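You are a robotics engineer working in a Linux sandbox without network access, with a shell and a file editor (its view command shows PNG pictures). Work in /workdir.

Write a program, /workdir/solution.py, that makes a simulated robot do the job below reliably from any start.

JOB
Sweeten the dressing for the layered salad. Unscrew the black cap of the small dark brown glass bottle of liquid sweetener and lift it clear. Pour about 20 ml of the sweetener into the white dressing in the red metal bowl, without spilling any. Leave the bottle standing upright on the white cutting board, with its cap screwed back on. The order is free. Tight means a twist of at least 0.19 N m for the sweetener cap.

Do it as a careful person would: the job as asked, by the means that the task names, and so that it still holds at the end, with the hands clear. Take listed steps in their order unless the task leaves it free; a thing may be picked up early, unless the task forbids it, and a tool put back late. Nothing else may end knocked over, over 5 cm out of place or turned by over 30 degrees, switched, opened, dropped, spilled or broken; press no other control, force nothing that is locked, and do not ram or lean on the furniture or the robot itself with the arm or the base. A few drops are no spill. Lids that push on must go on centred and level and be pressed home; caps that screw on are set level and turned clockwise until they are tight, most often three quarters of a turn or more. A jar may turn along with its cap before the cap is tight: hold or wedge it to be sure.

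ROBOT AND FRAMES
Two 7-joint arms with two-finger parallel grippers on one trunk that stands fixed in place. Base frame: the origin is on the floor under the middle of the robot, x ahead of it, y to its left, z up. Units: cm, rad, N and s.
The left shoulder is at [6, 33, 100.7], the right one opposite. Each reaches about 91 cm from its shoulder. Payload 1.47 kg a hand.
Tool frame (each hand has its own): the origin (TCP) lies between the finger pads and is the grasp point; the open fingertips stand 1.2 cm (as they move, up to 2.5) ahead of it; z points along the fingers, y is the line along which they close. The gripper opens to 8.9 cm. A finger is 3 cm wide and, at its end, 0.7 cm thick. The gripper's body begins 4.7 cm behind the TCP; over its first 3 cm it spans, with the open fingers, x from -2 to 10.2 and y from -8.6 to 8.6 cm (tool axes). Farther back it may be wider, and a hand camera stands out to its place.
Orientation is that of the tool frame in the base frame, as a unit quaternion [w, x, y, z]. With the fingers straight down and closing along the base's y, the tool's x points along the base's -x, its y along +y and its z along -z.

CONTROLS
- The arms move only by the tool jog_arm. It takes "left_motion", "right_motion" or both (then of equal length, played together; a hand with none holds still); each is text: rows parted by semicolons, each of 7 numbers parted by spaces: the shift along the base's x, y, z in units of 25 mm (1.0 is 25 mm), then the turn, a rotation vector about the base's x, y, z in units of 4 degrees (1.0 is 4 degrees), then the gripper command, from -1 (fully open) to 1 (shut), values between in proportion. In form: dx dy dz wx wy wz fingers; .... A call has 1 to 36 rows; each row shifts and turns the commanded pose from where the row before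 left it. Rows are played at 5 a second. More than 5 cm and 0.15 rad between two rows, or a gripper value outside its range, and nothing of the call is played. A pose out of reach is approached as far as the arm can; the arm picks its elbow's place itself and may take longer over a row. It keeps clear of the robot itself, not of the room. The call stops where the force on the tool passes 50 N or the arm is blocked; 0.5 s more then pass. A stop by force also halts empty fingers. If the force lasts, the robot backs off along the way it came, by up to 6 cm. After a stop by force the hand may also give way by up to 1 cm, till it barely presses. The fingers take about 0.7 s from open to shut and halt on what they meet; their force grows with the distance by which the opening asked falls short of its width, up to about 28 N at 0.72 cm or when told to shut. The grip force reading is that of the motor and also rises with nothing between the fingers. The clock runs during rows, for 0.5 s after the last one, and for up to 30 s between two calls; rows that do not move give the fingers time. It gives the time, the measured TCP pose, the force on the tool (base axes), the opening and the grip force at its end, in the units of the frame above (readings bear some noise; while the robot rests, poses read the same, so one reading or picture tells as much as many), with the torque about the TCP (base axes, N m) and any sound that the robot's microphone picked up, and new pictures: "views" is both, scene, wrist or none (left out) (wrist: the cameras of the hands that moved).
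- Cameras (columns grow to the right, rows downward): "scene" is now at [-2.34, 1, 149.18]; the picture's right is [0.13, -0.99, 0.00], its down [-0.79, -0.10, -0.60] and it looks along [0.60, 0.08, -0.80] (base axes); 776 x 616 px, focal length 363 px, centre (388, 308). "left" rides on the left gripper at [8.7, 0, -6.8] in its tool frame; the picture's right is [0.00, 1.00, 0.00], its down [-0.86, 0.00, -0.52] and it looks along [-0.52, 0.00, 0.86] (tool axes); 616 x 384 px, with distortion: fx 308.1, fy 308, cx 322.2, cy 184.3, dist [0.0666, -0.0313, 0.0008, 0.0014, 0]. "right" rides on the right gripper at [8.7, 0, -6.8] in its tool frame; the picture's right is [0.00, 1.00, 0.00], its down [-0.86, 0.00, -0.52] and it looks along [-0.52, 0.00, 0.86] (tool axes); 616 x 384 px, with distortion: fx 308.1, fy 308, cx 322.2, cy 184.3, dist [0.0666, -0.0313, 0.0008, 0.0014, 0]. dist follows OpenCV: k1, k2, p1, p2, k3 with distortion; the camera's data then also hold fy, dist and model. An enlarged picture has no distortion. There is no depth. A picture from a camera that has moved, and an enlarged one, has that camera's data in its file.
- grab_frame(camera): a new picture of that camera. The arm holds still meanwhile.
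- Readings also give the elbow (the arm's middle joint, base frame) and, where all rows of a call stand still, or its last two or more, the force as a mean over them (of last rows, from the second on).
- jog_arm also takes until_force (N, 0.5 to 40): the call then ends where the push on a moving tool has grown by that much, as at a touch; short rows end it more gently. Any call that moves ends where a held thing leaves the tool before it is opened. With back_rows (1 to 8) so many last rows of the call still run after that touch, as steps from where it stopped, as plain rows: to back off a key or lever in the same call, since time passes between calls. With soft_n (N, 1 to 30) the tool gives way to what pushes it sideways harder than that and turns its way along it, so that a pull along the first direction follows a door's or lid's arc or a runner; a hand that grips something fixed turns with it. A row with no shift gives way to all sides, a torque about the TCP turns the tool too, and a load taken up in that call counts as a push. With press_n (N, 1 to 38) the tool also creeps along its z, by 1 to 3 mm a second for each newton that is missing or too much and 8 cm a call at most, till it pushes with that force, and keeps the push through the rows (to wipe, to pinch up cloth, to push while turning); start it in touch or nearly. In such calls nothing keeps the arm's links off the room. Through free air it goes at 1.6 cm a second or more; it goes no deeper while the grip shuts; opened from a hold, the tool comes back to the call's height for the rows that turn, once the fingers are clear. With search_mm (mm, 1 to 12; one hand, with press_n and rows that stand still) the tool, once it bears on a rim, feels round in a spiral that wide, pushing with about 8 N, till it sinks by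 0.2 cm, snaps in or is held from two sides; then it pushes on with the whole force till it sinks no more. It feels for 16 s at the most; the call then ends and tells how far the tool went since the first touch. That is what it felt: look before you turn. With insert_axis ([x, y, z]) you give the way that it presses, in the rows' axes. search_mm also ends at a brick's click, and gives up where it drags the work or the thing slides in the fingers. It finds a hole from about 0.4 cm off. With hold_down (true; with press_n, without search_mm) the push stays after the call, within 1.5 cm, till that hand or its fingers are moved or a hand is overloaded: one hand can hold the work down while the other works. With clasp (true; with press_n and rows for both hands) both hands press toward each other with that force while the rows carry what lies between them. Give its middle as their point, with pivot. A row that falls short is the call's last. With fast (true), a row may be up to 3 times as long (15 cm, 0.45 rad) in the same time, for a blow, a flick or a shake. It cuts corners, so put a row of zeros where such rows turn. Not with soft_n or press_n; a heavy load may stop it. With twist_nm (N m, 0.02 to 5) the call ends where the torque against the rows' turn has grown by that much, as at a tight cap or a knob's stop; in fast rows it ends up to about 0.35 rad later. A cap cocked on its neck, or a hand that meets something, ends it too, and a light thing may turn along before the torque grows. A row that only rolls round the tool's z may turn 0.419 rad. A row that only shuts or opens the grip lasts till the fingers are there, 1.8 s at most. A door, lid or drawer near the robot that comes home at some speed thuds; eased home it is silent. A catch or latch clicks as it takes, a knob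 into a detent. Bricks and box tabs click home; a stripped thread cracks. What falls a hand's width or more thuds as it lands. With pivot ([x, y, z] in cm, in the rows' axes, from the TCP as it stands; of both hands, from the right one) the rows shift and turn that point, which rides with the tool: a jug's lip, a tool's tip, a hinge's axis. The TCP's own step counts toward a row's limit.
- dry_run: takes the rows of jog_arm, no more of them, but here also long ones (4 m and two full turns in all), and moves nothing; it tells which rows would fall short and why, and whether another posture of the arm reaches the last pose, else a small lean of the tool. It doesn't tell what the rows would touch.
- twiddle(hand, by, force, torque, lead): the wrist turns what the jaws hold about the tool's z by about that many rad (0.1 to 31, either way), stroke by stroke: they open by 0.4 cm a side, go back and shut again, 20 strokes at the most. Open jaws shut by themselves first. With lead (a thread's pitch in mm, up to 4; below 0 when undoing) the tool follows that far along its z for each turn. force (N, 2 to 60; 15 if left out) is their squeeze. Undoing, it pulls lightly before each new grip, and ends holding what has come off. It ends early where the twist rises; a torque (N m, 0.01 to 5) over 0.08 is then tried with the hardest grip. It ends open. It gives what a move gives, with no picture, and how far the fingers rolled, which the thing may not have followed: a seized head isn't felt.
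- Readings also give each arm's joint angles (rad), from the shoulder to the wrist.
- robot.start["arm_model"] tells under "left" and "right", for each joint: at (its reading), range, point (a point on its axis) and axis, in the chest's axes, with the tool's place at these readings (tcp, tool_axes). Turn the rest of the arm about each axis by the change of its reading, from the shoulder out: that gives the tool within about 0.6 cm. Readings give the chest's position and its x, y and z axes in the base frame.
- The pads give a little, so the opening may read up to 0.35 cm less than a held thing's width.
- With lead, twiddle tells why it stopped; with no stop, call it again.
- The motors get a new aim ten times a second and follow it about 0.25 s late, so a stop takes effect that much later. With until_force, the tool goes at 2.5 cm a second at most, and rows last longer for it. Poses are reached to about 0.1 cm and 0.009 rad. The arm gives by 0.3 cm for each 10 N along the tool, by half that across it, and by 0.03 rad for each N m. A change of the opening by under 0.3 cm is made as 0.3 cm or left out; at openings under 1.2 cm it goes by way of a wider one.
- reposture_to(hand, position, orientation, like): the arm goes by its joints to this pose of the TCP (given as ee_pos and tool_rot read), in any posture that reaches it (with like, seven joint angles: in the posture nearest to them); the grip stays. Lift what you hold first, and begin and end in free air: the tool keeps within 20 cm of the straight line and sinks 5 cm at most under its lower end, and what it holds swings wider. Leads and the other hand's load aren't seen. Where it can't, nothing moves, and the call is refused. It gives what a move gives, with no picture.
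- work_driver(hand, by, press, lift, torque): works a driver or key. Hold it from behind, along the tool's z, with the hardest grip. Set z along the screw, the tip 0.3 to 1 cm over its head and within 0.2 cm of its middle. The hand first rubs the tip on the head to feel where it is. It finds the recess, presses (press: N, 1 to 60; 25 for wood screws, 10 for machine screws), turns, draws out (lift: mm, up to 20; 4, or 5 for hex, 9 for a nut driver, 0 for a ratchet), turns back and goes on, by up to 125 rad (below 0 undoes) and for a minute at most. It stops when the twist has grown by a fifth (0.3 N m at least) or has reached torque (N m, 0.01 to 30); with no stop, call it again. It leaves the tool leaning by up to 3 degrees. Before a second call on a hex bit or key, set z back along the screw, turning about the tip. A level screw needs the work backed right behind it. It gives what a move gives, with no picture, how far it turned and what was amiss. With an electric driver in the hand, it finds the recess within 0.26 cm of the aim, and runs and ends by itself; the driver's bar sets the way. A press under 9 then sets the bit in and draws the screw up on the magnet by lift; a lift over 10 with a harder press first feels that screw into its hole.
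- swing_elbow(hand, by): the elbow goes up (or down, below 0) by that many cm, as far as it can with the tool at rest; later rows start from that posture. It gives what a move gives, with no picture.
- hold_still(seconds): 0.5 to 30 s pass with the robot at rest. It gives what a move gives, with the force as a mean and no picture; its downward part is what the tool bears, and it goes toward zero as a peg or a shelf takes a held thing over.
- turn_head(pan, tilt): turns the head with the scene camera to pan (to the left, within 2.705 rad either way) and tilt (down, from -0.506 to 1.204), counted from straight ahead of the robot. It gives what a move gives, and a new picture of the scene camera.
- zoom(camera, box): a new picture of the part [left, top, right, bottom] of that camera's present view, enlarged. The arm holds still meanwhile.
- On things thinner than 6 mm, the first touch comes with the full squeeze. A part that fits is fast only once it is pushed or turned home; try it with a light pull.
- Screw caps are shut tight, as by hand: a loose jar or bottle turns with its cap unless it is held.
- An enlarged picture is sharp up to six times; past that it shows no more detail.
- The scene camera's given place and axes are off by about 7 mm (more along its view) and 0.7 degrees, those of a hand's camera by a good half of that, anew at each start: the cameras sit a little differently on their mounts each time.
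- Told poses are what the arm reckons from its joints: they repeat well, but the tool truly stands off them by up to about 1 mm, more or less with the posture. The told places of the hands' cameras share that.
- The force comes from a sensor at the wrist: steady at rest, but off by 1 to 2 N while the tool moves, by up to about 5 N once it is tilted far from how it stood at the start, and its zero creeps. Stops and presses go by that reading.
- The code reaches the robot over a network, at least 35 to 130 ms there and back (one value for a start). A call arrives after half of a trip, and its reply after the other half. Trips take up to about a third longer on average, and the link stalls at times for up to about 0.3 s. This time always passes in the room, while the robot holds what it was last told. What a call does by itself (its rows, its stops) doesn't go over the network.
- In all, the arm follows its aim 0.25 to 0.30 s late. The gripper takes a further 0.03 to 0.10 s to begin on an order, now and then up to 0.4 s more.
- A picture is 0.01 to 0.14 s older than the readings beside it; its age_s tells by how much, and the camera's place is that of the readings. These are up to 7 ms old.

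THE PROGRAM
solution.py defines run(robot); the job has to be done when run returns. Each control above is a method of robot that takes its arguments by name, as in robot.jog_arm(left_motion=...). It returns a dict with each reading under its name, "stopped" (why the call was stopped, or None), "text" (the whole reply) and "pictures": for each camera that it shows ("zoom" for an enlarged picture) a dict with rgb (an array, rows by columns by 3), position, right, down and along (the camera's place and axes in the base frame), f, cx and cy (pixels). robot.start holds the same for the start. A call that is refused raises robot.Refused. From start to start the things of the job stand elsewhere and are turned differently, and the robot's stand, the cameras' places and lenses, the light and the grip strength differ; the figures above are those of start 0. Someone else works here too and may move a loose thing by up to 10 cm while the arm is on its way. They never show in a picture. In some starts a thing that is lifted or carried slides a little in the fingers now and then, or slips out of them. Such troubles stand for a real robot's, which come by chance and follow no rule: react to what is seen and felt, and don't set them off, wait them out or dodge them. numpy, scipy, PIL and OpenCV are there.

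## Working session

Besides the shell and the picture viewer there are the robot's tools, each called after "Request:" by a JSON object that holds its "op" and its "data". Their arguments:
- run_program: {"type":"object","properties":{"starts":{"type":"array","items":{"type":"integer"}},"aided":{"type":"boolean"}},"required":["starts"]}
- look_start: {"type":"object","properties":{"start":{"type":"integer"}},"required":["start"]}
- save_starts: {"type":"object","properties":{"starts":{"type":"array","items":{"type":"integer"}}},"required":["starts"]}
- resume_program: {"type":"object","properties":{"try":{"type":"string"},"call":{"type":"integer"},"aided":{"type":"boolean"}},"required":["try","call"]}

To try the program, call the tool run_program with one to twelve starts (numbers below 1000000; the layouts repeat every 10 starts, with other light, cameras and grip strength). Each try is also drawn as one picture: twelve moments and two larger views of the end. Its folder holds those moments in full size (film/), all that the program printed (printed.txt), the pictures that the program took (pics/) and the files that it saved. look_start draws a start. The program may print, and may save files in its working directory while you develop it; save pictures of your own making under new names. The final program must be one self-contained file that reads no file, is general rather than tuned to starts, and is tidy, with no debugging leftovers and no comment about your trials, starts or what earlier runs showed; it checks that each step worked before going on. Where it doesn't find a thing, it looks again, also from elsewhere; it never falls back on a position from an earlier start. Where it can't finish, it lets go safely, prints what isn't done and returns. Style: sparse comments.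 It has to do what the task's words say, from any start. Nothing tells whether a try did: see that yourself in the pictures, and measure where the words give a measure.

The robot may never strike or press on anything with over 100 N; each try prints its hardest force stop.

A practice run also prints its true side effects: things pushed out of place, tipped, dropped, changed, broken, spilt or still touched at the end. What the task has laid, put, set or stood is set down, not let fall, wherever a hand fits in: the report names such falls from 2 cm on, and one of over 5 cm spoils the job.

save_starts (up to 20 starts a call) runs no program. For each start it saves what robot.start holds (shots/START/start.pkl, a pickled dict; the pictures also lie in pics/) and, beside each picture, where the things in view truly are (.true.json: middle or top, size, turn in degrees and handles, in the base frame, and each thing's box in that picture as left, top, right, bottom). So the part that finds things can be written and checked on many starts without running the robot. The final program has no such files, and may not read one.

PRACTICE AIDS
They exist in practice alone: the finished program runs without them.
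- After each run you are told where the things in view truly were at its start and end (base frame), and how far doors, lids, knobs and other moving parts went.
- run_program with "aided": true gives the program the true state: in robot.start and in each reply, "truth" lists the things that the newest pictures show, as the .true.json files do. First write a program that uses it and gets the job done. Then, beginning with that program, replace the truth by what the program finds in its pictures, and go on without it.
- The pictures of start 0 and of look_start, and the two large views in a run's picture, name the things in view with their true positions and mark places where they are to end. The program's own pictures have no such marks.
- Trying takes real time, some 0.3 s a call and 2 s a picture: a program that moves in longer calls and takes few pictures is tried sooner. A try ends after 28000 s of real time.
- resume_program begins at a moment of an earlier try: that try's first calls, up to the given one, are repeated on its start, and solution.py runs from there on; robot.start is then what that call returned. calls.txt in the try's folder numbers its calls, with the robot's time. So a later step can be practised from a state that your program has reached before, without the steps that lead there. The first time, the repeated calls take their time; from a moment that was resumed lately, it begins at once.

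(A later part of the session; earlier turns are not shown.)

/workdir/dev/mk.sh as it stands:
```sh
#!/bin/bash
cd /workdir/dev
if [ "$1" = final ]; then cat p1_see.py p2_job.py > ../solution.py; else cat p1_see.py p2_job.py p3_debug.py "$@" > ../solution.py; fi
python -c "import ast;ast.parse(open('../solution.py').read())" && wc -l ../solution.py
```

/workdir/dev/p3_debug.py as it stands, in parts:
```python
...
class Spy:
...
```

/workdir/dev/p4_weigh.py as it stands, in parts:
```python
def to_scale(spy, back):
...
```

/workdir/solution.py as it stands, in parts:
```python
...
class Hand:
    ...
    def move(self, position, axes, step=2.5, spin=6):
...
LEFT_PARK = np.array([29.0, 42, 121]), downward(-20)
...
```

Request:
{"op": "run_program", "data": {"starts": [150,251,352,453,554,655,756,857,958,1059]}}

```text
start 150: the program ran to its end; ended at 294 s after 205 calls; force stops 0; side effects: none; picture: runs/028_start150/film.png
truly, at the start (base frame, cm): sweetener bottle middle [53.0, -2.0, 96.5], turned 0.0 degrees; steel bowl middle [64.7, -19.8, 95.8], turned 10.0 degrees; cutting board middle [46.1, 23.4, 91.9], turned 12.0 degrees; sweetener cap middle [53.0, -2.0, 99.1], turned 0.0 degrees; lettuce scrap middle [43.5, 37.0, 92.5], turned 25.0 degrees; lettuce scrap middle [50.2, 37.0, 92.5], turned 110.0 degrees; lettuce scrap middle [57.7, 30.3, 91.5], turned 30.0 degrees; lettuce scrap middle [57.0, 32.0, 91.5], turned 100.0 degrees; jar lid middle [69.5, 6.0, 92.2], turned 0.0 degrees
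truly, at the end (base frame, cm): sweetener bottle middle [48.4, 25.7, 97.5], turned -3.0 degrees; steel bowl middle [64.7, -19.8, 95.8], turned 10.0 degrees; cutting board middle [46.1, 23.4, 91.9], turned 12.0 degrees; sweetener cap middle [48.4, 25.7, 100.1], turned -92.0 degrees; lettuce scrap middle [43.5, 37.0, 92.5], turned 25.0 degrees; lettuce scrap middle [44.9, 54.6, 91.5], turned 50.0 degrees; lettuce scrap middle [50.2, 37.0, 92.5], turned 110.0 degrees; lettuce scrap middle [50.0, 46.5, 91.5], turned 20.0 degrees; onion bowl middle [56.9, 52.7, 94.7], turned 0.0 degrees; lettuce scrap middle [57.0, 32.0, 91.5], turned 100.0 degrees; pea bowl middle [64.5, -39.0, 94.4], turned 0.0 degrees; lettuce scrap middle [57.7, 30.3, 91.5], turned 30.0 degrees; spoon middle [68.5, -2.5, 92.3], turned 4.0 degrees; measure drawer middle [53.0, -7.5, 75.4], slid to 0.0 (shut 0.0, open 38.0); jar lid middle [69.5, 6.0, 92.2], turned 0.0 degrees
truly, parts that move: measure drawer slides from 0 (shut) to 380 (open) mm: 0 at the start, 0 to 0 on the way, 0 at the end; timer dial turns from 0 (shut) to 355 (open) degrees: 0 at the start, 0 to 0 on the way, 0 at the end; salt spout turns from 0 (shut) to 55 (open) degrees: 0 at the start, 0 to 0 on the way, 0 at the end; cutlery drawer slides from 0 (shut) to 380 (open) mm: 0 at the start, 0 to 0 on the way, 0 at the end

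start 251: the program ran to its end; ended at 301 s after 229 calls; force stops 0; side effects: none; picture: runs/028_start251/film.png
truly, at the start (base frame, cm): sweetener bottle middle [53.0, 3.0, 96.5], turned 0.0 degrees; steel bowl middle [66.2, -13.0, 95.8], turned 7.0 degrees; cutting board middle [46.1, 28.4, 91.9], turned 12.0 degrees; sweetener cap middle [53.0, 3.0, 99.1], turned 0.0 degrees; lettuce scrap middle [43.5, 42.0, 92.5], turned 25.0 degrees; lettuce scrap middle [50.2, 42.0, 92.5], turned 110.0 degrees; lettuce scrap middle [57.7, 35.3, 91.5], turned 30.0 degrees; lettuce scrap middle [57.0, 37.0, 91.5], turned 100.0 degrees
truly, at the end (base frame, cm): sweetener bottle middle [45.4, 28.0, 97.5], turned -4.0 degrees; steel bowl middle [66.2, -13.0, 95.8], turned 7.0 degrees; cutting board middle [46.1, 28.4, 91.9], turned 12.0 degrees; sweetener cap middle [45.4, 28.0, 100.1], turned -92.0 degrees; lettuce scrap middle [43.5, 42.0, 92.5], turned 25.0 degrees; lettuce scrap middle [50.0, 51.5, 91.5], turned 20.0 degrees; lettuce scrap middle [44.9, 59.6, 91.5], turned 50.0 degrees; pea bowl middle [64.5, -34.0, 94.4], turned 0.0 degrees; lettuce scrap middle [57.0, 37.0, 91.5], turned 100.0 degrees; onion bowl middle [56.9, 57.7, 94.7], turned 0.0 degrees; lettuce scrap middle [57.7, 35.3, 91.5], turned 30.0 degrees; spoon middle [68.5, 2.5, 92.3], turned 4.0 degrees; measure drawer middle [53.0, -2.5, 75.4], slid to 0.0 (shut 0.0, open 38.0)
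truly, parts that move: measure drawer slides from 0 (shut) to 380 (open) mm: 0 at the start, 0 to 0 on the way, 0 at the end; timer dial turns from 0 (shut) to 355 (open) degrees: 0 at the start, 0 to 0 on the way, 0 at the end; kitchen scale tare button slides from 0 (shut) to 2 (open) mm: -0 at the start, -0 to -0 on the way, -0 at the end; cutlery drawer slides from 0 (shut) to 380 (open) mm: 0 at the start, 0 to 0 on the way, 0 at the end; salt spout turns from 0 (shut) to 55 (open) degrees: 0 at the start, 0 to 0 on the way, 0 at the end

start 352: the program ran to its end; ended at 285 s after 221 calls; force stops 0; side effects: none; picture: runs/028_start352/film.png
truly, at the start (base frame, cm): sweetener bottle middle [53.0, -2.0, 96.5], turned 0.0 degrees; steel bowl middle [50.8, -17.3, 95.8], turned 180.0 degrees; cutting board middle [46.1, 23.4, 91.9], turned 12.0 degrees; sweetener cap middle [53.0, -2.0, 99.1], turned 0.0 degrees; lettuce scrap middle [43.5, 37.0, 92.5], turned 25.0 degrees; lettuce scrap middle [50.2, 37.0, 92.5], turned 110.0 degrees; lettuce scrap middle [57.7, 30.3, 91.5], turned 30.0 degrees; lettuce scrap middle [57.0, 32.0, 91.5], turned 100.0 degrees
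truly, at the end (base frame, cm): sweetener bottle middle [44.7, 23.7, 97.5], turned -3.0 degrees; steel bowl middle [50.8, -17.3, 95.8], turned 180.0 degrees; cutting board middle [46.1, 23.4, 91.9], turned 12.0 degrees; sweetener cap middle [44.7, 23.7, 100.1], turned -89.0 degrees; lettuce scrap middle [43.5, 37.0, 92.5], turned 25.0 degrees; lettuce scrap middle [44.9, 54.6, 91.5], turned 50.0 degrees; lettuce scrap middle [50.2, 37.0, 92.5], turned 110.0 degrees; lettuce scrap middle [50.0, 46.5, 91.5], turned 20.0 degrees; onion bowl middle [56.9, 52.7, 94.7], turned 0.0 degrees; lettuce scrap middle [57.0, 32.0, 91.5], turned 100.0 degrees; pea bowl middle [64.5, -39.0, 94.4], turned 0.0 degrees; lettuce scrap middle [57.7, 30.3, 91.5], turned 30.0 degrees; spoon middle [68.5, -2.5, 92.3], turned 4.0 degrees; measure drawer middle [53.0, -7.5, 75.4], slid to 0.0 (shut 0.0, open 38.0); jar lid middle [69.5, 6.0, 92.2], turned 0.0 degrees
truly, parts that move: measure drawer slides from 0 (shut) to 380 (open) mm: 0 at the start, 0 to 0 on the way, 0 at the end; timer dial turns from 0 (shut) to 355 (open) degrees: 0 at the start, 0 to 0 on the way, 0 at the end; cutlery drawer slides from 0 (shut) to 380 (open) mm: 0 at the start, 0 to 0 on the way, 0 at the end

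start 453: the program ran to its end; ended at 289 s after 189 calls; force stops 0; side effects: none; picture: runs/028_start453/film.png
truly, at the start (base frame, cm): sweetener bottle middle [48.0, 3.0, 96.5], turned 0.0 degrees; steel bowl middle [54.1, -12.2, 95.8], turned 91.0 degrees; cutting board middle [41.1, 28.4, 91.9], turned 12.0 degrees; sweetener cap middle [48.0, 3.0, 99.1], turned 0.0 degrees
truly, at the end (base frame, cm): sweetener bottle middle [41.9, 29.1, 97.5], turned -2.0 degrees; steel bowl middle [54.1, -12.2, 95.8], turned 91.0 degrees; cutting board middle [41.1, 28.4, 91.9], turned 12.0 degrees; sweetener cap middle [41.9, 29.1, 100.1], turned -91.0 degrees; lettuce scrap middle [38.5, 42.0, 92.5], turned 25.0 degrees; lettuce scrap middle [45.2, 42.0, 92.5], turned 110.0 degrees; lettuce scrap middle [45.0, 51.5, 91.5], turned 20.0 degrees; lettuce scrap middle [39.9, 59.6, 91.5], turned 50.0 degrees; pea bowl middle [59.5, -34.0, 94.4], turned 0.0 degrees; lettuce scrap middle [52.0, 37.0, 91.5], turned 100.0 degrees; lettuce scrap middle [52.7, 35.3, 91.5], turned 30.0 degrees; onion bowl middle [51.9, 57.7, 94.7], turned 0.0 degrees; spoon middle [63.5, 2.5, 92.3], turned 4.0 degrees; jar lid middle [64.5, 11.0, 92.2], turned 0.0 degrees; measure drawer middle [48.0, -2.5, 75.4], slid to 0.0 (shut 0.0, open 38.0)
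truly, parts that move: kitchen scale tare button slides from 0 (shut) to 2 (open) mm: -0 at the start, -0 to -0 on the way, -0 at the end; measure drawer slides from 0 (shut) to 380 (open) mm: 0 at the start, 0 to 0 on the way, 0 at the end; timer dial turns from 0 (shut) to 355 (open) degrees: 0 at the start, 0 to 0 on the way, 0 at the end; cutlery drawer slides from 0 (shut) to 380 (open) mm: 0 at the start, 0 to 0 on the way, 0 at the end

start 554: the program ran to its end; ended at 297 s after 221 calls; force stops 0; side effects: none; picture: runs/028_start554/film.png
truly, at the start (base frame, cm): sweetener bottle middle [58.0, 3.0, 96.5], turned 0.0 degrees; steel bowl middle [68.2, -11.9, 95.8], turned 90.0 degrees; cutting board middle [51.1, 28.4, 91.9], turned 12.0 degrees; sweetener cap middle [58.0, 3.0, 99.1], turned 0.0 degrees
truly, at the end (base frame, cm): sweetener bottle middle [50.0, 28.2, 97.5], turned -4.0 degrees; steel bowl middle [68.2, -11.9, 95.8], turned 90.0 degrees; cutting board middle [51.1, 28.4, 91.9], turned 12.0 degrees; sweetener cap middle [50.0, 28.2, 100.1], turned -87.0 degrees; lettuce scrap middle [48.5, 42.0, 92.5], turned 25.0 degrees; lettuce scrap middle [49.9, 59.6, 91.5], turned 50.0 degrees; lettuce scrap middle [55.0, 51.5, 91.5], turned 20.0 degrees; pea bowl middle [69.5, -34.0, 94.4], turned 0.0 degrees; lettuce scrap middle [62.0, 37.0, 91.5], turned 100.0 degrees
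truly, parts that move: measure drawer slides from 0 (shut) to 380 (open) mm: 0 at the start, 0 to 0 on the way, 0 at the end; timer dial turns from 0 (shut) to 355 (open) degrees: 0 at the start, 0 to 0 on the way, 0 at the end; cutlery drawer slides from 0 (shut) to 380 (open) mm: 0 at the start, 0 to 0 on the way, 0 at the end; salt spout turns from 0 (shut) to 55 (open) degrees: 0 at the start, 0 to 0 on the way, 0 at the end

start 655: the program ran to its end; ended at 287 s after 197 calls; force stops 0; side effects: none; picture: runs/028_start655/film.png
truly, at the start (base frame, cm): sweetener bottle middle [58.0, -2.0, 96.5], turned 0.0 degrees; steel bowl middle [68.7, -19.5, 95.8], turned -167.0 degrees; cutting board middle [51.1, 23.4, 91.9], turned 12.0 degrees; sweetener cap middle [58.0, -2.0, 99.1], turned 0.0 degrees; lettuce scrap middle [48.5, 37.0, 92.5], turned 25.0 degrees; lettuce scrap middle [55.2, 37.0, 92.5], turned 110.0 degrees; lettuce scrap middle [62.7, 30.3, 91.5], turned 30.0 degrees; lettuce scrap middle [62.0, 32.0, 91.5], turned 100.0 degrees
truly, at the end (base frame, cm): sweetener bottle middle [50.2, 22.0, 97.5], turned -3.0 degrees; steel bowl middle [68.7, -19.5, 95.8], turned -167.0 degrees; cutting board middle [51.1, 23.4, 91.9], turned 12.0 degrees; lettuce scrap middle [48.5, 37.0, 92.5], turned 25.0 degrees; sweetener cap middle [50.2, 22.0, 100.1], turned -88.0 degrees; lettuce scrap middle [49.9, 54.6, 91.5], turned 50.0 degrees; lettuce scrap middle [55.0, 46.5, 91.5], turned 20.0 degrees; onion bowl middle [61.9, 52.7, 94.7], turned 0.0 degrees
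truly, parts that move: measure drawer slides from 0 (shut) to 380 (open) mm: 0 at the start, 0 to 0 on the way, 0 at the end; timer dial turns from 0 (shut) to 355 (open) degrees: 0 at the start, 0 to 0 on the way, 0 at the end; kitchen scale tare button slides from 0 (shut) to 2 (open) mm: -0 at the start, -0 to -0 on the way, -0 at the end; cutlery drawer slides from 0 (shut) to 380 (open) mm: 0 at the start, 0 to 0 on the way, 0 at the end; salt spout turns from 0 (shut) to 55 (open) degrees: 0 at the start, 0 to 0 on the way, 0 at the end

start 756: the program ran to its end; ended at 280 s after 191 calls; force stops 0; side effects: none; picture: runs/028_start756/film.png
truly, at the start (base frame, cm): sweetener bottle middle [53.0, -2.0, 96.5], turned 0.0 degrees; steel bowl middle [61.0, -17.4, 95.8], turned -2.0 degrees; cutting board middle [46.1, 23.4, 91.9], turned 12.0 degrees; sweetener cap middle [53.0, -2.0, 99.1], turned 0.0 degrees
truly, at the end (base frame, cm): sweetener bottle middle [46.3, 24.3, 97.5], turned -3.0 degrees; steel bowl middle [61.0, -17.4, 95.8], turned -2.0 degrees; cutting board middle [46.1, 23.4, 91.9], turned 12.0 degrees; sweetener cap middle [46.3, 24.3, 100.1], turned -92.0 degrees; lettuce scrap middle [43.5, 37.0, 92.5], turned 25.0 degrees; lettuce scrap middle [44.9, 54.6, 91.5], turned 50.0 degrees; lettuce scrap middle [50.2, 37.0, 92.5], turned 110.0 degrees; lettuce scrap middle [50.0, 46.5, 91.5], turned 20.0 degrees; onion bowl middle [56.9, 52.7, 94.7], turned 0.0 degrees; lettuce scrap middle [57.0, 32.0, 91.5], turned 100.0 degrees; pea bowl middle [64.5, -39.0, 94.4], turned 0.0 degrees; lettuce scrap middle [57.7, 30.3, 91.5], turned 30.0 degrees; spoon middle [68.5, -2.5, 92.3], turned 4.0 degrees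; measure drawer middle [53.0, -7.5, 75.4], slid to 0.0 (shut 0.0, open 38.0); jar lid middle [69.5, 6.0, 92.2], turned 0.0 degrees
truly, parts that move: measure drawer slides from 0 (shut) to 380 (open) mm: 0 at the start, 0 to 0 on the way, 0 at the end; timer dial turns from 0 (shut) to 355 (open) degrees: 0 at the start, 0 to 0 on the way, 0 at the end; cutlery drawer slides from 0 (shut) to 380 (open) mm: 0 at the start, 0 to 0 on the way, 0 at the end; salt spout turns from 0 (shut) to 55 (open) degrees: 0 at the start, 0 to 0 on the way, 0 at the end

start 857: the program ran to its end; ended at 301 s after 225 calls; force stops 0; side effects: none; picture: runs/028_start857/film.png
truly, at the start (base frame, cm): sweetener bottle middle [48.0, -2.0, 96.5], turned 0.0 degrees; steel bowl middle [50.7, -17.3, 95.8], turned 89.0 degrees; cutting board middle [41.1, 23.4, 91.9], turned 12.0 degrees; sweetener cap middle [48.0, -2.0, 99.1], turned 0.0 degrees; lettuce scrap middle [38.5, 37.0, 92.5], turned 25.0 degrees; lettuce scrap middle [52.7, 30.3, 91.5], turned 30.0 degrees; lettuce scrap middle [45.2, 37.0, 92.5], turned 110.0 degrees; lettuce scrap middle [52.0, 32.0, 91.5], turned 100.0 degrees; jar lid middle [64.5, 6.0, 92.2], turned 0.0 degrees
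truly, at the end (base frame, cm): sweetener bottle middle [41.0, 25.0, 97.5], turned -3.0 degrees; steel bowl middle [50.7, -17.3, 95.8], turned 89.0 degrees; cutting board middle [41.1, 23.4, 91.9], turned 12.0 degrees; sweetener cap middle [41.0, 25.0, 100.1], turned -90.0 degrees; lettuce scrap middle [38.5, 37.0, 92.5], turned 25.0 degrees; lettuce scrap middle [45.0, 46.5, 91.5], turned 20.0 degrees; lettuce scrap middle [39.9, 54.6, 91.5], turned 50.0 degrees; onion bowl middle [51.9, 52.7, 94.7], turned 0.0 degrees; lettuce scrap middle [52.0, 32.0, 91.5], turned 100.0 degrees; spoon middle [63.5, -2.5, 92.3], turned 4.0 degrees; lettuce scrap middle [52.7, 30.3, 91.5], turned 30.0 degrees; pea bowl middle [59.5, -39.0, 94.4], turned 0.0 degrees; jar lid middle [64.5, 6.0, 92.2], turned 0.0 degrees; measure drawer middle [48.0, -7.5, 75.4], slid to 0.0 (shut 0.0, open 38.0); celery bowl middle [64.7, 44.7, 94.7], turned 0.0 degrees; salad pan middle [43.4, 73.7, 94.1], turned 9.0 degrees
truly, parts that move: measure drawer slides from 0 (shut) to 380 (open) mm: 0 at the start, 0 to 0 on the way, 0 at the end; timer dial turns from 0 (shut) to 355 (open) degrees: 0 at the start, 0 to 0 on the way, 0 at the end; cutlery drawer slides from 0 (shut) to 380 (open) mm: 0 at the start, 0 to 0 on the way, 0 at the end; salt spout turns from 0 (shut) to 55 (open) degrees: 0 at the start, 0 to 0 on the way, 0 at the end

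start 958: the program ran to its end; ended at 307 s after 225 calls; force stops 0; side effects: none; picture: runs/028_start958/film.png
truly, at the start (base frame, cm): sweetener bottle middle [53.0, 3.0, 96.5], turned 0.0 degrees; steel bowl middle [45.6, -19.1, 95.8], turned -92.0 degrees; cutting board middle [46.1, 28.4, 91.9], turned 12.0 degrees; sweetener cap middle [53.0, 3.0, 99.1], turned 0.0 degrees; lettuce scrap middle [43.5, 42.0, 92.5], turned 25.0 degrees; lettuce scrap middle [50.2, 42.0, 92.5], turned 110.0 degrees; lettuce scrap middle [57.7, 35.3, 91.5], turned 30.0 degrees; lettuce scrap middle [57.0, 37.0, 91.5], turned 100.0 degrees
truly, at the end (base frame, cm): sweetener bottle middle [44.6, 29.5, 97.5], turned -2.0 degrees; steel bowl middle [45.6, -19.1, 95.8], turned -92.0 degrees; cutting board middle [46.1, 28.4, 91.9], turned 12.0 degrees; sweetener cap middle [44.6, 29.5, 100.1], turned -91.0 degrees; lettuce scrap middle [43.5, 42.0, 92.5], turned 25.0 degrees; lettuce scrap middle [50.0, 51.5, 91.5], turned 20.0 degrees; lettuce scrap middle [44.9, 59.6, 91.5], turned 50.0 degrees; pea bowl middle [64.5, -34.0, 94.4], turned 0.0 degrees; lettuce scrap middle [57.0, 37.0, 91.5], turned 100.0 degrees; lettuce scrap middle [57.7, 35.3, 91.5], turned 30.0 degrees; onion bowl middle [56.9, 57.7, 94.7], turned 0.0 degrees; spoon middle [68.5, 2.5, 92.3], turned 4.0 degrees; measure drawer middle [53.0, -2.5, 75.4], slid to 0.0 (shut 0.0, open 38.0)
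truly, parts that move: measure drawer slides from 0 (shut) to 380 (open) mm: 0 at the start, 0 to 0 on the way, 0 at the end; cutlery drawer slides from 0 (shut) to 380 (open) mm: 0 at the start, 0 to 0 on the way, 0 at the end; salt spout turns from 0 (shut) to 55 (open) degrees: 0 at the start, 0 to 0 on the way, 0 at the end

start 1059: the program ran to its end; ended at 304 s after 191 calls; force stops 0; side effects: none; picture: runs/028_start1059/film.png
truly, at the start (base frame, cm): sweetener bottle middle [53.0, -2.0, 96.5], turned 0.0 degrees; steel bowl middle [57.0, -21.1, 95.8], turned 90.0 degrees; cutting board middle [46.1, 23.4, 91.9], turned 12.0 degrees; sweetener cap middle [53.0, -2.0, 99.1], turned 0.0 degrees; lettuce scrap middle [43.5, 37.0, 92.5], turned 25.0 degrees; lettuce scrap middle [50.2, 37.0, 92.5], turned 110.0 degrees; lettuce scrap middle [57.7, 30.3, 91.5], turned 30.0 degrees; lettuce scrap middle [57.0, 32.0, 91.5], turned 100.0 degrees; lettuce scrap middle [50.0, 46.5, 91.5], turned 20.0 degrees
truly, at the end (base frame, cm): sweetener bottle middle [44.9, 23.7, 97.5], turned -3.0 degrees; steel bowl middle [57.0, -21.1, 95.8], turned 90.0 degrees; cutting board middle [46.1, 23.4, 91.9], turned 12.0 degrees; sweetener cap middle [44.9, 23.7, 100.1], turned -84.0 degrees; lettuce scrap middle [43.5, 37.0, 92.5], turned 25.0 degrees; lettuce scrap middle [50.2, 37.0, 92.5], turned 110.0 degrees; lettuce scrap middle [44.9, 54.6, 91.5], turned 50.0 degrees; lettuce scrap middle [50.0, 46.5, 91.5], turned 20.0 degrees; onion bowl middle [56.9, 52.7, 94.7], turned 0.0 degrees; lettuce scrap middle [57.0, 32.0, 91.5], turned 100.0 degrees; lettuce scrap middle [57.7, 30.3, 91.5], turned 30.0 degrees; pea bowl middle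 [64.5, -39.0, 94.4], turned 0.0 degrees; spoon middle [68.5, -2.5, 92.3], turned 4.0 degrees; measure drawer middle [53.0, -7.5, 75.4], slid to 0.0 (shut 0.0, open 38.0); jar lid middle [69.5, 6.0, 92.2], turned 0.0 degrees
truly, parts that move: measure drawer slides from 0 (shut) to 380 (open) mm: 0 at the start, 0 to 0 on the way, 0 at the end; timer dial turns from 0 (shut) to 355 (open) degrees: 0 at the start, 0 to 0 on the way, 0 at the end; cutlery drawer slides from 0 (shut) to 380 (open) mm: 0 at the start, 0 to 0 on the way, 0 at the end; salt spout turns from 0 (shut) to 55 (open) degrees: 0 at the start, 0 to 0 on the way, 0 at the end
```

```bash
cd /workdir/dev; cp ../solution.py final_v2.py; cmp final_v2.py ../runs/028_start150/solution.py && echo same; cat > p6_weigh_only.py <<'E'

def run(robot):
    spy = Spy(robot)
    fresh = robot.start['time_s'] < 1
    if fresh: Hand(spy, spy.last, 'left').move(*LEFT_PARK, step=4.5)
    to_scale(spy, fresh)
E
./mk.sh p4_weigh.py p6_weigh_only.py
```

```text
same
813 ../solution.py
```

View /workdir/runs/028_start958/film.png

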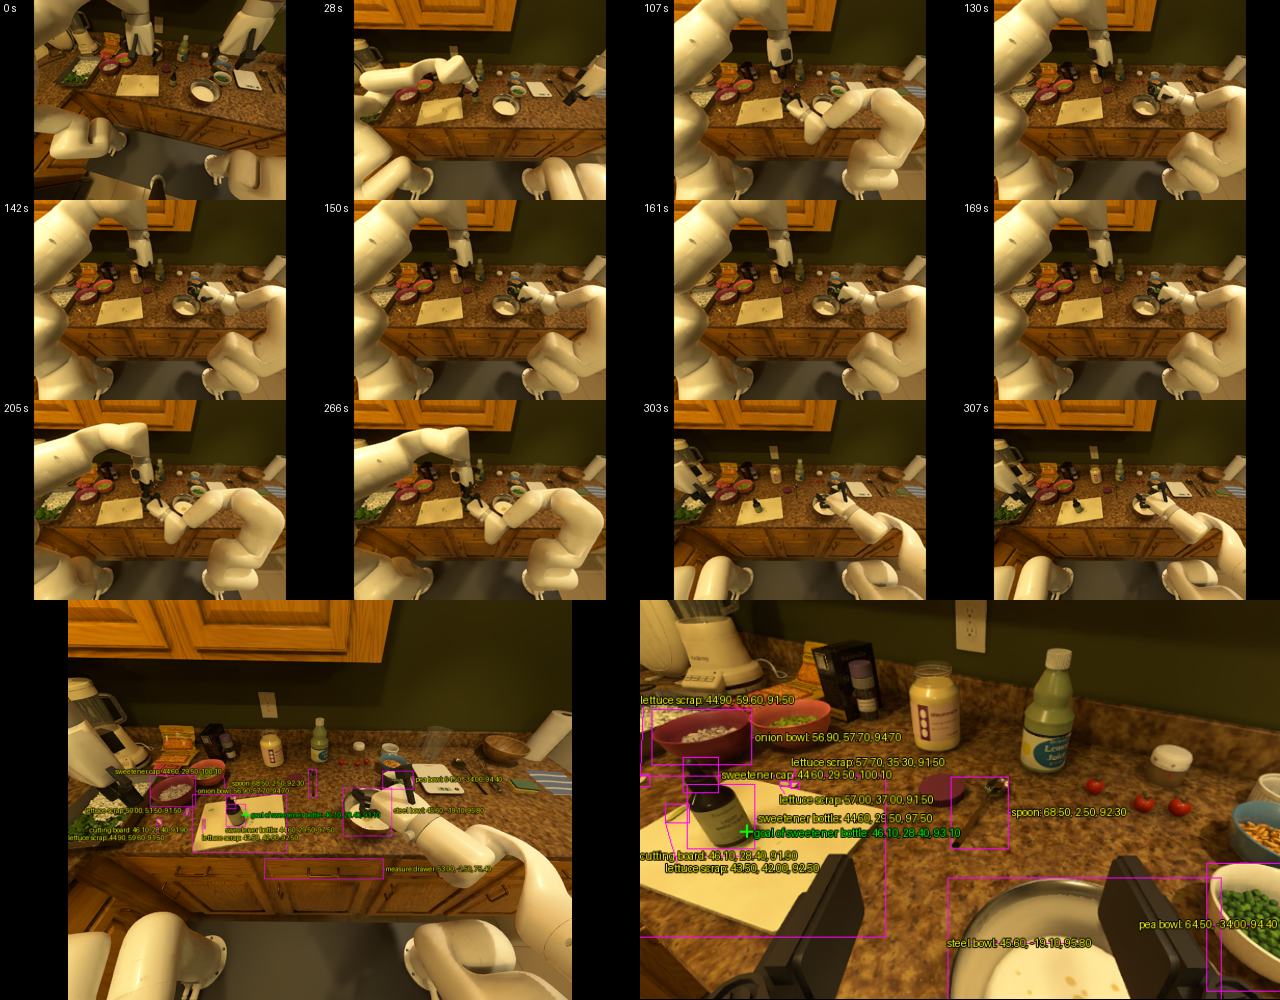

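Request:
{"op": "resume_program", "data": {"try": "028_start150", "call": 205, "aided": true}}

```text
start 150: the program ran to its end; ended at 332 s after 17 calls; force stops 0; side effects: none; picture: runs/029_start150/film.png
truly, at the start (base frame, cm): sweetener bottle middle [53.0, -2.0, 96.5], turned 0.0 degrees; steel bowl middle [64.7, -19.8, 95.8], turned 10.0 degrees; cutting board middle [46.1, 23.4, 91.9], turned 12.0 degrees; sweetener cap middle [53.0, -2.0, 99.1], turned 0.0 degrees; lettuce scrap middle [43.5, 37.0, 92.5], turned 25.0 degrees; lettuce scrap middle [50.2, 37.0, 92.5], turned 110.0 degrees; lettuce scrap middle [57.7, 30.3, 91.5], turned 30.0 degrees; lettuce scrap middle [57.0, 32.0, 91.5], turned 100.0 degrees; jar lid middle [69.5, 6.0, 92.2], turned 0.0 degrees
truly, at the end (base frame, cm): sweetener bottle middle [71.2, -61.6, 98.3], turned -82.0 degrees; steel bowl middle [64.7, -19.8, 95.8], turned 10.0 degrees; cutting board middle [46.1, 23.4, 91.9], turned 12.0 degrees; sweetener cap middle [71.2, -61.6, 100.9], turned -170.0 degrees; kitchen scale middle [72.0, -61.0, 92.3], turned -90.0 degrees; kitchen scale tare button middle [63.4, -66.5, 93.3], slid to -0.0 (shut 0.0, open 0.2); measuring jug middle [93.0, -65.0, 98.6], turned 100.0 degrees; serving spoon middle [75.0, -79.0, 92.5], turned 4.0 degrees; cheese bowl middle [79.5, -41.5, 94.4], turned 0.0 degrees; pea bowl middle [64.5, -39.0, 94.4], turned 0.0 degrees; lettuce scrap middle [43.5, 37.0, 92.5], turned 25.0 degrees; whisk middle [76.0, -87.0, 94.1], turned -5.0 degrees; lettuce scrap middle [44.9, 54.6, 91.5], turned 50.0 degrees; lettuce scrap middle [50.2, 37.0, 92.5], turned 110.0 degrees; lettuce scrap middle [50.0, 46.5, 91.5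], turned 20.0 degrees; ramekin middle [94.0, -44.0, 93.7], turned 0.0 degrees
truly, parts that move: measure drawer slides from 0 (shut) to 380 (open) mm: 0 at the start, 0 to 0 on the way, 0 at the end; timer dial turns from 0 (shut) to 355 (open) degrees: 0 at the start, 0 to 0 on the way, 0 at the end; salt spout turns from 0 (shut) to 55 (open) degrees: 0 at the start, 0 to 0 on the way, 0 at the end; cutlery drawer slides from 0 (shut) to 380 (open) mm: 0 at the start, 0 to 0 on the way, 0 at the end; kitchen scale tare button slides from 0 (shut) to 2 (open) mm: -0 at the start, -0 to -0 on the way, -0 at the end; towel drawer slides from 0 (shut) to 380 (open) mm: 0 at the start, 0 to 0 on the way, 0 at the end
```

Request:
{"op": "resume_program", "data": {"try": "028_start251", "call": 229, "aided": true}}

```text
start 251: the program ran to its end; ended at 339 s after 17 calls; force stops 0; side effects: none; picture: runs/030_start251/film.png
truly, at the start (base frame, cm): sweetener bottle middle [53.0, 3.0, 96.5], turned 0.0 degrees; steel bowl middle [66.2, -13.0, 95.8], turned 7.0 degrees; cutting board middle [46.1, 28.4, 91.9], turned 12.0 degrees; sweetener cap middle [53.0, 3.0, 99.1], turned 0.0 degrees; lettuce scrap middle [43.5, 42.0, 92.5], turned 25.0 degrees; lettuce scrap middle [50.2, 42.0, 92.5], turned 110.0 degrees; lettuce scrap middle [57.7, 35.3, 91.5], turned 30.0 degrees; lettuce scrap middle [57.0, 37.0, 91.5], turned 100.0 degrees
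truly, at the end (base frame, cm): sweetener bottle middle [71.1, -56.5, 98.3], turned -80.0 degrees; steel bowl middle [66.2, -13.0, 95.8], turned 7.0 degrees; cutting board middle [46.1, 28.4, 91.9], turned 12.0 degrees; sweetener cap middle [71.1, -56.5, 100.9], turned -168.0 degrees; kitchen scale middle [72.0, -56.0, 92.3], turned -90.0 degrees; kitchen scale tare button middle [63.4, -61.5, 93.3], slid to -0.0 (shut 0.0, open 0.2); measuring jug middle [93.0, -60.0, 98.6], turned 100.0 degrees; serving spoon middle [75.0, -74.0, 92.5], turned 4.0 degrees; cheese bowl middle [79.5, -36.5, 94.4], turned 0.0 degrees; pea bowl middle [64.5, -34.0, 94.4], turned 0.0 degrees; lettuce scrap middle [43.5, 42.0, 92.5], turned 25.0 degrees; whisk middle [76.0, -82.0, 94.1], turned -5.0 degrees; lettuce scrap middle [50.2, 42.0, 92.5], turned 110.0 degrees; ramekin middle [94.0, -39.0, 93.7], turned 0.0 degrees; lettuce scrap middle [50.0, 51.5, 91.5], turned 20.0 degrees; lettuce scrap middle [44.9, 59.6, 91.5], turned 50.0 degrees
truly, parts that move: measure drawer slides from 0 (shut) to 380 (open) mm: 0 at the start, 0 to 0 on the way, 0 at the end; timer dial turns from 0 (shut) to 355 (open) degrees: 0 at the start, 0 to 0 on the way, 0 at the end; cutlery drawer slides from 0 (shut) to 380 (open) mm: 0 at the start, 0 to 0 on the way, 0 at the end; kitchen scale tare button slides from 0 (shut) to 2 (open) mm: -0 at the start, -0 to -0 on the way, -0 at the end; towel drawer slides from 0 (shut) to 380 (open) mm: 0 at the start, 0 to 0 on the way, 0 at the end
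```

Request:
{"op": "resume_program", "data": {"try": "028_start352", "call": 221, "aided": true}}

```text
start 352: the program crashed; ended at 299 s after 6 calls; force stops 0; side effects: none; picture: runs/031_start352/film.png
truly, at the start (base frame, cm): sweetener bottle middle [53.0, -2.0, 96.5], turned 0.0 degrees; steel bowl middle [50.8, -17.3, 95.8], turned 180.0 degrees; cutting board middle [46.1, 23.4, 91.9], turned 12.0 degrees; sweetener cap middle [53.0, -2.0, 99.1], turned 0.0 degrees; lettuce scrap middle [43.5, 37.0, 92.5], turned 25.0 degrees; lettuce scrap middle [50.2, 37.0, 92.5], turned 110.0 degrees; lettuce scrap middle [57.7, 30.3, 91.5], turned 30.0 degrees; lettuce scrap middle [57.0, 32.0, 91.5], turned 100.0 degrees
truly, at the end (base frame, cm): sweetener bottle middle [44.7, 23.7, 97.5], turned -3.0 degrees; steel bowl middle [50.8, -17.3, 95.8], turned 180.0 degrees; cutting board middle [46.1, 23.4, 91.9], turned 12.0 degrees; sweetener cap middle [44.7, 23.7, 100.1], turned -89.0 degrees; lettuce scrap middle [43.5, 37.0, 92.5], turned 25.0 degrees; lettuce scrap middle [50.2, 37.0, 92.5], turned 110.0 degrees; lettuce scrap middle [57.7, 30.3, 91.5], turned 30.0 degrees; lettuce scrap middle [57.0, 32.0, 91.5], turned 100.0 degrees; lettuce scrap middle [50.0, 46.5, 91.5], turned 20.0 degrees; jar lid middle [69.5, 6.0, 92.2], turned 0.0 degrees; onion bowl middle [56.9, 52.7, 94.7], turned 0.0 degrees; lettuce scrap middle [44.9, 54.6, 91.5], turned 50.0 degrees; celery bowl middle [69.7, 44.7, 94.7], turned 0.0 degrees; cutlery drawer middle [53.0, 42.5, 75.4], slid to 0.0 (shut 0.0, open 38.0); spoon middle [68.5, -2.5, 92.3], turned 4.0 degrees; mayonnaise jar middle [84.9, 18.2, 99.8], turned -41.0 degrees
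truly, parts that move: measure drawer slides from 0 (shut) to 380 (open) mm: 0 at the start, 0 to 0 on the way, 0 at the end; timer dial turns from 0 (shut) to 355 (open) degrees: 0 at the start, 0 to 0 on the way, 0 at the end; cutlery drawer slides from 0 (shut) to 380 (open) mm: 0 at the start, 0 to 0 on the way, 0 at the end
Traceback (most recent call last):
  File "solution.py", line 813, in run
    to_scale(spy, fresh)
    ~~~~~~~~^^^^^^^^^^^^
  File "solution.py", line 784, in to_scale
    right.head_for(*pose(B, 111), 2.5, 6); right.head_for(*pose(B, 111), 2.5, 6); right.move(*pose(B, B[2] + 5), step=1.5); right.fingers(0)
                                                                                  ~~~~~~~~~~^^^^^^^^^^^^^^^^^^^^^^^^^^^^^^
  File "solution.py", line 272, in move
    raise Trouble(f'the {self.name} hand does not reach {np.round(position)}')
<run_path>.Trouble: the right hand does not reach [ 44.  23. 104.]
```

Request:
{"op": "resume_program", "data": {"try": "028_start453", "call": 189, "aided": true}}

```text
start 453: the program ran to its end; ended at 327 s after 17 calls; force stops 0; side effects: none; picture: runs/032_start453/film.png
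truly, at the start (base frame, cm): sweetener bottle middle [48.0, 3.0, 96.5], turned 0.0 degrees; steel bowl middle [54.1, -12.2, 95.8], turned 91.0 degrees; cutting board middle [41.1, 28.4, 91.9], turned 12.0 degrees; sweetener cap middle [48.0, 3.0, 99.1], turned 0.0 degrees
truly, at the end (base frame, cm): sweetener bottle middle [66.1, -56.6, 98.3], turned -84.0 degrees; steel bowl middle [54.1, -12.2, 95.8], turned 91.0 degrees; cutting board middle [41.1, 28.4, 91.9], turned 12.0 degrees; sweetener cap middle [66.1, -56.6, 100.9], turned -172.0 degrees; kitchen scale middle [67.0, -56.0, 92.3], turned -90.0 degrees; kitchen scale tare button middle [58.4, -61.5, 93.3], slid to -0.0 (shut 0.0, open 0.2); measuring jug middle [88.0, -60.0, 98.6], turned 100.0 degrees; lettuce scrap middle [38.5, 42.0, 92.5], turned 25.0 degrees; serving spoon middle [70.0, -74.0, 92.5], turned 4.0 degrees; cheese bowl middle [74.5, -36.5, 94.4], turned 0.0 degrees; pea bowl middle [59.5, -34.0, 94.4], turned 0.0 degrees; lettuce scrap middle [45.2, 42.0, 92.5], turned 110.0 degrees; whisk middle [71.0, -82.0, 94.1], turned -5.0 degrees; lettuce scrap middle [45.0, 51.5, 91.5], turned 20.0 degrees; lettuce scrap middle [39.9, 59.6, 91.5], turned 50.0 degrees; ramekin middle [89.0, -39.0, 93.7], turned 0.0 degrees
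truly, parts that move: kitchen scale tare button slides from 0 (shut) to 2 (open) mm: -0 at the start, -0 to -0 on the way, -0 at the end; measure drawer slides from 0 (shut) to 380 (open) mm: 0 at the start, 0 to 0 on the way, 0 at the end; timer dial turns from 0 (shut) to 355 (open) degrees: 0 at the start, 0 to 0 on the way, 0 at the end; cutlery drawer slides from 0 (shut) to 380 (open) mm: 0 at the start, 0 to 0 on the way, 0 at the end; towel drawer slides from 0 (shut) to 380 (open) mm: 0 at the start, 0 to 0 on the way, 0 at the end
```

Request:
{"op": "resume_program", "data": {"try": "028_start554", "call": 221, "aided": true}}

```text
start 554: the program ran to its end; ended at 336 s after 17 calls; force stops 0; side effects: none; picture: runs/033_start554/film.png
truly, at the start (base frame, cm): sweetener bottle middle [58.0, 3.0, 96.5], turned 0.0 degrees; steel bowl middle [68.2, -11.9, 95.8], turned 90.0 degrees; cutting board middle [51.1, 28.4, 91.9], turned 12.0 degrees; sweetener cap middle [58.0, 3.0, 99.1], turned 0.0 degrees
truly, at the end (base frame, cm): sweetener bottle middle [76.1, -56.6, 98.3], turned -77.0 degrees; steel bowl middle [68.2, -11.9, 95.8], turned 90.0 degrees; cutting board middle [51.1, 28.4, 91.9], turned 12.0 degrees; sweetener cap middle [76.1, -56.6, 100.9], turned -160.0 degrees; kitchen scale middle [77.0, -56.0, 92.3], turned -90.0 degrees; kitchen scale tare button middle [68.4, -61.5, 93.3], slid to -0.0 (shut 0.0, open 0.2); measuring jug middle [98.0, -60.0, 98.6], turned 100.0 degrees; serving spoon middle [80.0, -74.0, 92.5], turned 4.0 degrees; cheese bowl middle [84.5, -36.5, 94.4], turned 0.0 degrees; pea bowl middle [69.5, -34.0, 94.4], turned 0.0 degrees; whisk middle [81.0, -82.0, 94.1],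 turned -5.0 degrees; lettuce scrap middle [48.5, 42.0, 92.5], turned 25.0 degrees; ramekin middle [99.0, -39.0, 93.7], turned 0.0 degrees; lettuce scrap middle [55.2, 42.0, 92.5], turned 110.0 degrees; lettuce scrap middle [49.9, 59.6, 91.5], turned 50.0 degrees; lettuce scrap middle [55.0, 51.5, 91.5], turned 20.0 degrees
truly, parts that move: measure drawer slides from 0 (shut) to 380 (open) mm: 0 at the start, 0 to 0 on the way, 0 at the end; timer dial turns from 0 (shut) to 355 (open) degrees: 0 at the start, 0 to 0 on the way, 0 at the end; cutlery drawer slides from 0 (shut) to 380 (open) mm: 0 at the start, 0 to 0 on the way, 0 at the end; kitchen scale tare button slides from 0 (shut) to 2 (open) mm: -0 at the start, -0 to -0 on the way, -0 at the end; towel drawer slides from 0 (shut) to 380 (open) mm: 0 at the start, 0 to 0 on the way, 0 at the end
```

Request:
{"op": "resume_program", "data": {"try": "028_start655", "call": 197, "aided": true}}

```text
start 655: the program ran to its end; ended at 328 s after 17 calls; force stops 0; side effects: none; picture: runs/034_start655/film.png
truly, at the start (base frame, cm): sweetener bottle middle [58.0, -2.0, 96.5], turned 0.0 degrees; steel bowl middle [68.7, -19.5, 95.8], turned -167.0 degrees; cutting board middle [51.1, 23.4, 91.9], turned 12.0 degrees; sweetener cap middle [58.0, -2.0, 99.1], turned 0.0 degrees; lettuce scrap middle [48.5, 37.0, 92.5], turned 25.0 degrees; lettuce scrap middle [55.2, 37.0, 92.5], turned 110.0 degrees; lettuce scrap middle [62.7, 30.3, 91.5], turned 30.0 degrees; lettuce scrap middle [62.0, 32.0, 91.5], turned 100.0 degrees
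truly, at the end (base frame, cm): sweetener bottle middle [76.3, -61.6, 98.3], turned -76.0 degrees; steel bowl middle [68.7, -19.5, 95.8], turned -167.0 degrees; cutting board middle [51.1, 23.4, 91.9], turned 12.0 degrees; sweetener cap middle [76.3, -61.6, 100.9], turned -161.0 degrees; kitchen scale middle [77.0, -61.0, 92.3], turned -90.0 degrees; kitchen scale tare button middle [68.4, -66.5, 93.3], slid to -0.0 (shut 0.0, open 0.2); measuring jug middle [98.0, -65.0, 98.6], turned 100.0 degrees; serving spoon middle [80.0, -79.0, 92.5], turned 4.0 degrees; cheese bowl middle [84.5, -41.5, 94.4], turned 0.0 degrees; pea bowl middle [69.5, -39.0, 94.4], turned 0.0 degrees; whisk middle [81.0, -87.0, 94.1], turned -5.0 degrees; lettuce scrap middle [48.5, 37.0, 92.5], turned 25.0 degrees; ramekin middle [99.0, -44.0, 93.7], turned 0.0 degrees; lettuce scrap middle [49.9, 54.6, 91.5], turned 50.0 degrees; lettuce scrap middle [55.2, 37.0, 92.5], turned 110.0 degrees; lettuce scrap middle [55.0, 46.5, 91.5], turned 20.0 degrees
truly, parts that move: measure drawer slides from 0 (shut) to 380 (open) mm: 0 at the start, 0 to 0 on the way, 0 at the end; timer dial turns from 0 (shut) to 355 (open) degrees: 0 at the start, 0 to 0 on the way, 0 at the end; cutlery drawer slides from 0 (shut) to 380 (open) mm: 0 at the start, 0 to 0 on the way, 0 at the end; kitchen scale tare button slides from 0 (shut) to 2 (open) mm: -0 at the start, -0 to -0 on the way, -0 at the end; towel drawer slides from 0 (shut) to 380 (open) mm: 0 at the start, 0 to 0 on the way, 0 at the end
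```

Request:
{"op": "resume_program", "data": {"try": "028_start756", "call": 191, "aided": true}}

```text
start 756: the program ran to its end; ended at 318 s after 17 calls; force stops 0; side effects: none; picture: runs/035_start756/film.png
truly, at the start (base frame, cm): sweetener bottle middle [53.0, -2.0, 96.5], turned 0.0 degrees; steel bowl middle [61.0, -17.4, 95.8], turned -2.0 degrees; cutting board middle [46.1, 23.4, 91.9], turned 12.0 degrees; sweetener cap middle [53.0, -2.0, 99.1], turned 0.0 degrees
truly, at the end (base frame, cm): sweetener bottle middle [71.0, -61.6, 98.3], turned -82.0 degrees; steel bowl middle [61.0, -17.4, 95.8], turned -2.0 degrees; cutting board middle [46.1, 23.4, 91.9], turned 12.0 degrees; sweetener cap middle [71.0, -61.6, 100.9], turned -171.0 degrees; kitchen scale middle [72.0, -61.0, 92.3], turned -90.0 degrees; kitchen scale tare button middle [63.4, -66.5, 93.3], slid to -0.0 (shut 0.0, open 0.2); measuring jug middle [93.0, -65.0, 98.6], turned 100.0 degrees; serving spoon middle [75.0, -79.0, 92.5], turned 4.0 degrees; cheese bowl middle [79.5, -41.5, 94.4], turned 0.0 degrees; pea bowl middle [64.5, -39.0, 94.4], turned 0.0 degrees; lettuce scrap middle [43.5, 37.0, 92.5], turned 25.0 degrees; whisk middle [76.0, -87.0, 94.1], turned -5.0 degrees; lettuce scrap middle [44.9, 54.6, 91.5], turned 50.0 degrees; lettuce scrap middle [50.2, 37.0, 92.5], turned 110.0 degrees; lettuce scrap middle [50.0, 46.5, 91.5], turned 20.0 degrees; ramekin middle [94.0, -44.0, 93.7], turned 0.0 degrees
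truly, parts that move: measure drawer slides from 0 (shut) to 380 (open) mm: 0 at the start, 0 to 0 on the way, 0 at the end; timer dial turns from 0 (shut) to 355 (open) degrees: 0 at the start, 0 to 0 on the way, 0 at the end; cutlery drawer slides from 0 (shut) to 380 (open) mm: 0 at the start, 0 to 0 on the way, 0 at the end; kitchen scale tare button slides from 0 (shut) to 2 (open) mm: -0 at the start, -0 to -0 on the way, -0 at the end; towel drawer slides from 0 (shut) to 380 (open) mm: 0 at the start, 0 to 0 on the way, 0 at the end
```

Request:
{"op": "resume_program", "data": {"try": "028_start857", "call": 225, "aided": true}}

```text
start 857: the program crashed; ended at 315 s after 6 calls; force stops 0; side effects: none; picture: runs/036_start857/film.png
truly, at the start (base frame, cm): sweetener bottle middle [48.0, -2.0, 96.5], turned 0.0 degrees; steel bowl middle [50.7, -17.3, 95.8], turned 89.0 degrees; cutting board middle [41.1, 23.4, 91.9], turned 12.0 degrees; sweetener cap middle [48.0, -2.0, 99.1], turned 0.0 degrees; lettuce scrap middle [38.5, 37.0, 92.5], turned 25.0 degrees; lettuce scrap middle [52.7, 30.3, 91.5], turned 30.0 degrees; lettuce scrap middle [45.2, 37.0, 92.5], turned 110.0 degrees; lettuce scrap middle [52.0, 32.0, 91.5], turned 100.0 degrees; jar lid middle [64.5, 6.0, 92.2], turned 0.0 degrees
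truly, at the end (base frame, cm): sweetener bottle middle [41.0, 25.0, 97.5], turned -3.0 degrees; steel bowl middle [50.7, -17.3, 95.8], turned 89.0 degrees; cutting board middle [41.1, 23.4, 91.9], turned 12.0 degrees; sweetener cap middle [41.0, 25.0, 100.1], turned -90.0 degrees; lettuce scrap middle [38.5, 37.0, 92.5], turned 25.0 degrees; lettuce scrap middle [45.2, 37.0, 92.5], turned 110.0 degrees; lettuce scrap middle [52.7, 30.3, 91.5], turned 30.0 degrees; lettuce scrap middle [52.0, 32.0, 91.5], turned 100.0 degrees; lettuce scrap middle [45.0, 46.5, 91.5], turned 20.0 degrees; jar lid middle [64.5, 6.0, 92.2], turned 0.0 degrees; lettuce scrap middle [39.9, 54.6, 91.5], turned 50.0 degrees; onion bowl middle [51.9, 52.7, 94.7], turned 0.0 degrees; celery bowl middle [64.7, 44.7, 94.7], turned 0.0 degrees; cutlery drawer middle [48.0, 42.5, 75.4], slid to 0.0 (shut 0.0, open 38.0); spoon middle [63.5, -2.5, 92.3], turned 4.0 degrees; mayonnaise jar middle [79.9, 18.2, 99.8], turned -41.0 degrees
truly, parts that move: measure drawer slides from 0 (shut) to 380 (open) mm: 0 at the start, 0 to 0 on the way, 0 at the end; timer dial turns from 0 (shut) to 355 (open) degrees: 0 at the start, 0 to 0 on the way, 0 at the end; cutlery drawer slides from 0 (shut) to 380 (open) mm: 0 at the start, 0 to 0 on the way, 0 at the end
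Traceback (most recent call last):
  File "solution.py", line 813, in run
    to_scale(spy, fresh)
    ~~~~~~~~^^^^^^^^^^^^
  File "solution.py", line 784, in to_scale
    right.head_for(*pose(B, 111), 2.5, 6); right.head_for(*pose(B, 111), 2.5, 6); right.move(*pose(B, B[2] + 5), step=1.5); right.fingers(0)
                                                                                  ~~~~~~~~~~^^^^^^^^^^^^^^^^^^^^^^^^^^^^^^
  File "solution.py", line 272, in move
    raise Trouble(f'the {self.name} hand does not reach {np.round(position)}')
<run_path>.Trouble: the right hand does not reach [ 41.  24. 104.]
```

Request:
{"op": "resume_program", "data": {"try": "028_start958", "call": 225, "aided": true}}

```text
start 958: the program ran to its end; ended at 346 s after 17 calls; force stops 0; side effects: none; picture: runs/037_start958/film.png
truly, at the start (base frame, cm): sweetener bottle middle [53.0, 3.0, 96.5], turned 0.0 degrees; steel bowl middle [45.6, -19.1, 95.8], turned -92.0 degrees; cutting board middle [46.1, 28.4, 91.9], turned 12.0 degrees; sweetener cap middle [53.0, 3.0, 99.1], turned 0.0 degrees; lettuce scrap middle [43.5, 42.0, 92.5], turned 25.0 degrees; lettuce scrap middle [50.2, 42.0, 92.5], turned 110.0 degrees; lettuce scrap middle [57.7, 35.3, 91.5], turned 30.0 degrees; lettuce scrap middle [57.0, 37.0, 91.5], turned 100.0 degrees
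truly, at the end (base frame, cm): sweetener bottle middle [71.2, -56.6, 98.3], turned -81.0 degrees; steel bowl middle [45.6, -19.1, 95.8], turned -92.0 degrees; cutting board middle [46.1, 28.4, 91.9], turned 12.0 degrees; sweetener cap middle [71.2, -56.6, 100.9], turned -169.0 degrees; kitchen scale middle [72.0, -56.0, 92.3], turned -90.0 degrees; kitchen scale tare button middle [63.4, -61.5, 93.3], slid to -0.0 (shut 0.0, open 0.2); measuring jug middle [93.0, -60.0, 98.6], turned 100.0 degrees; serving spoon middle [75.0, -74.0, 92.5], turned 4.0 degrees; cheese bowl middle [79.5, -36.5, 94.4], turned 0.0 degrees; pea bowl middle [64.5, -34.0, 94.4], turned 0.0 degrees; lettuce scrap middle [43.5, 42.0, 92.5], turned 25.0 degrees; whisk middle [76.0, -82.0, 94.1], turned -5.0 degrees; lettuce scrap middle [50.2, 42.0, 92.5], turned 110.0 degrees; ramekin middle [94.0, -39.0, 93.7], turned 0.0 degrees; lettuce scrap middle [50.0, 51.5, 91.5], turned 20.0 degrees; lettuce scrap middle [57.0, 37.0, 91.5], turned 100.0 degrees
truly, parts that move: measure drawer slides from 0 (shut) to 380 (open) mm: 0 at the start, 0 to 0 on the way, 0 at the end; kitchen scale tare button slides from 0 (shut) to 2 (open) mm: -0 at the start, -0 to -0 on the way, -0 at the end; cutlery drawer slides from 0 (shut) to 380 (open) mm: 0 at the start, 0 to 0 on the way, 0 at the end; towel drawer slides from 0 (shut) to 380 (open) mm: 0 at the start, 0 to 0 on the way, 0 at the end
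```

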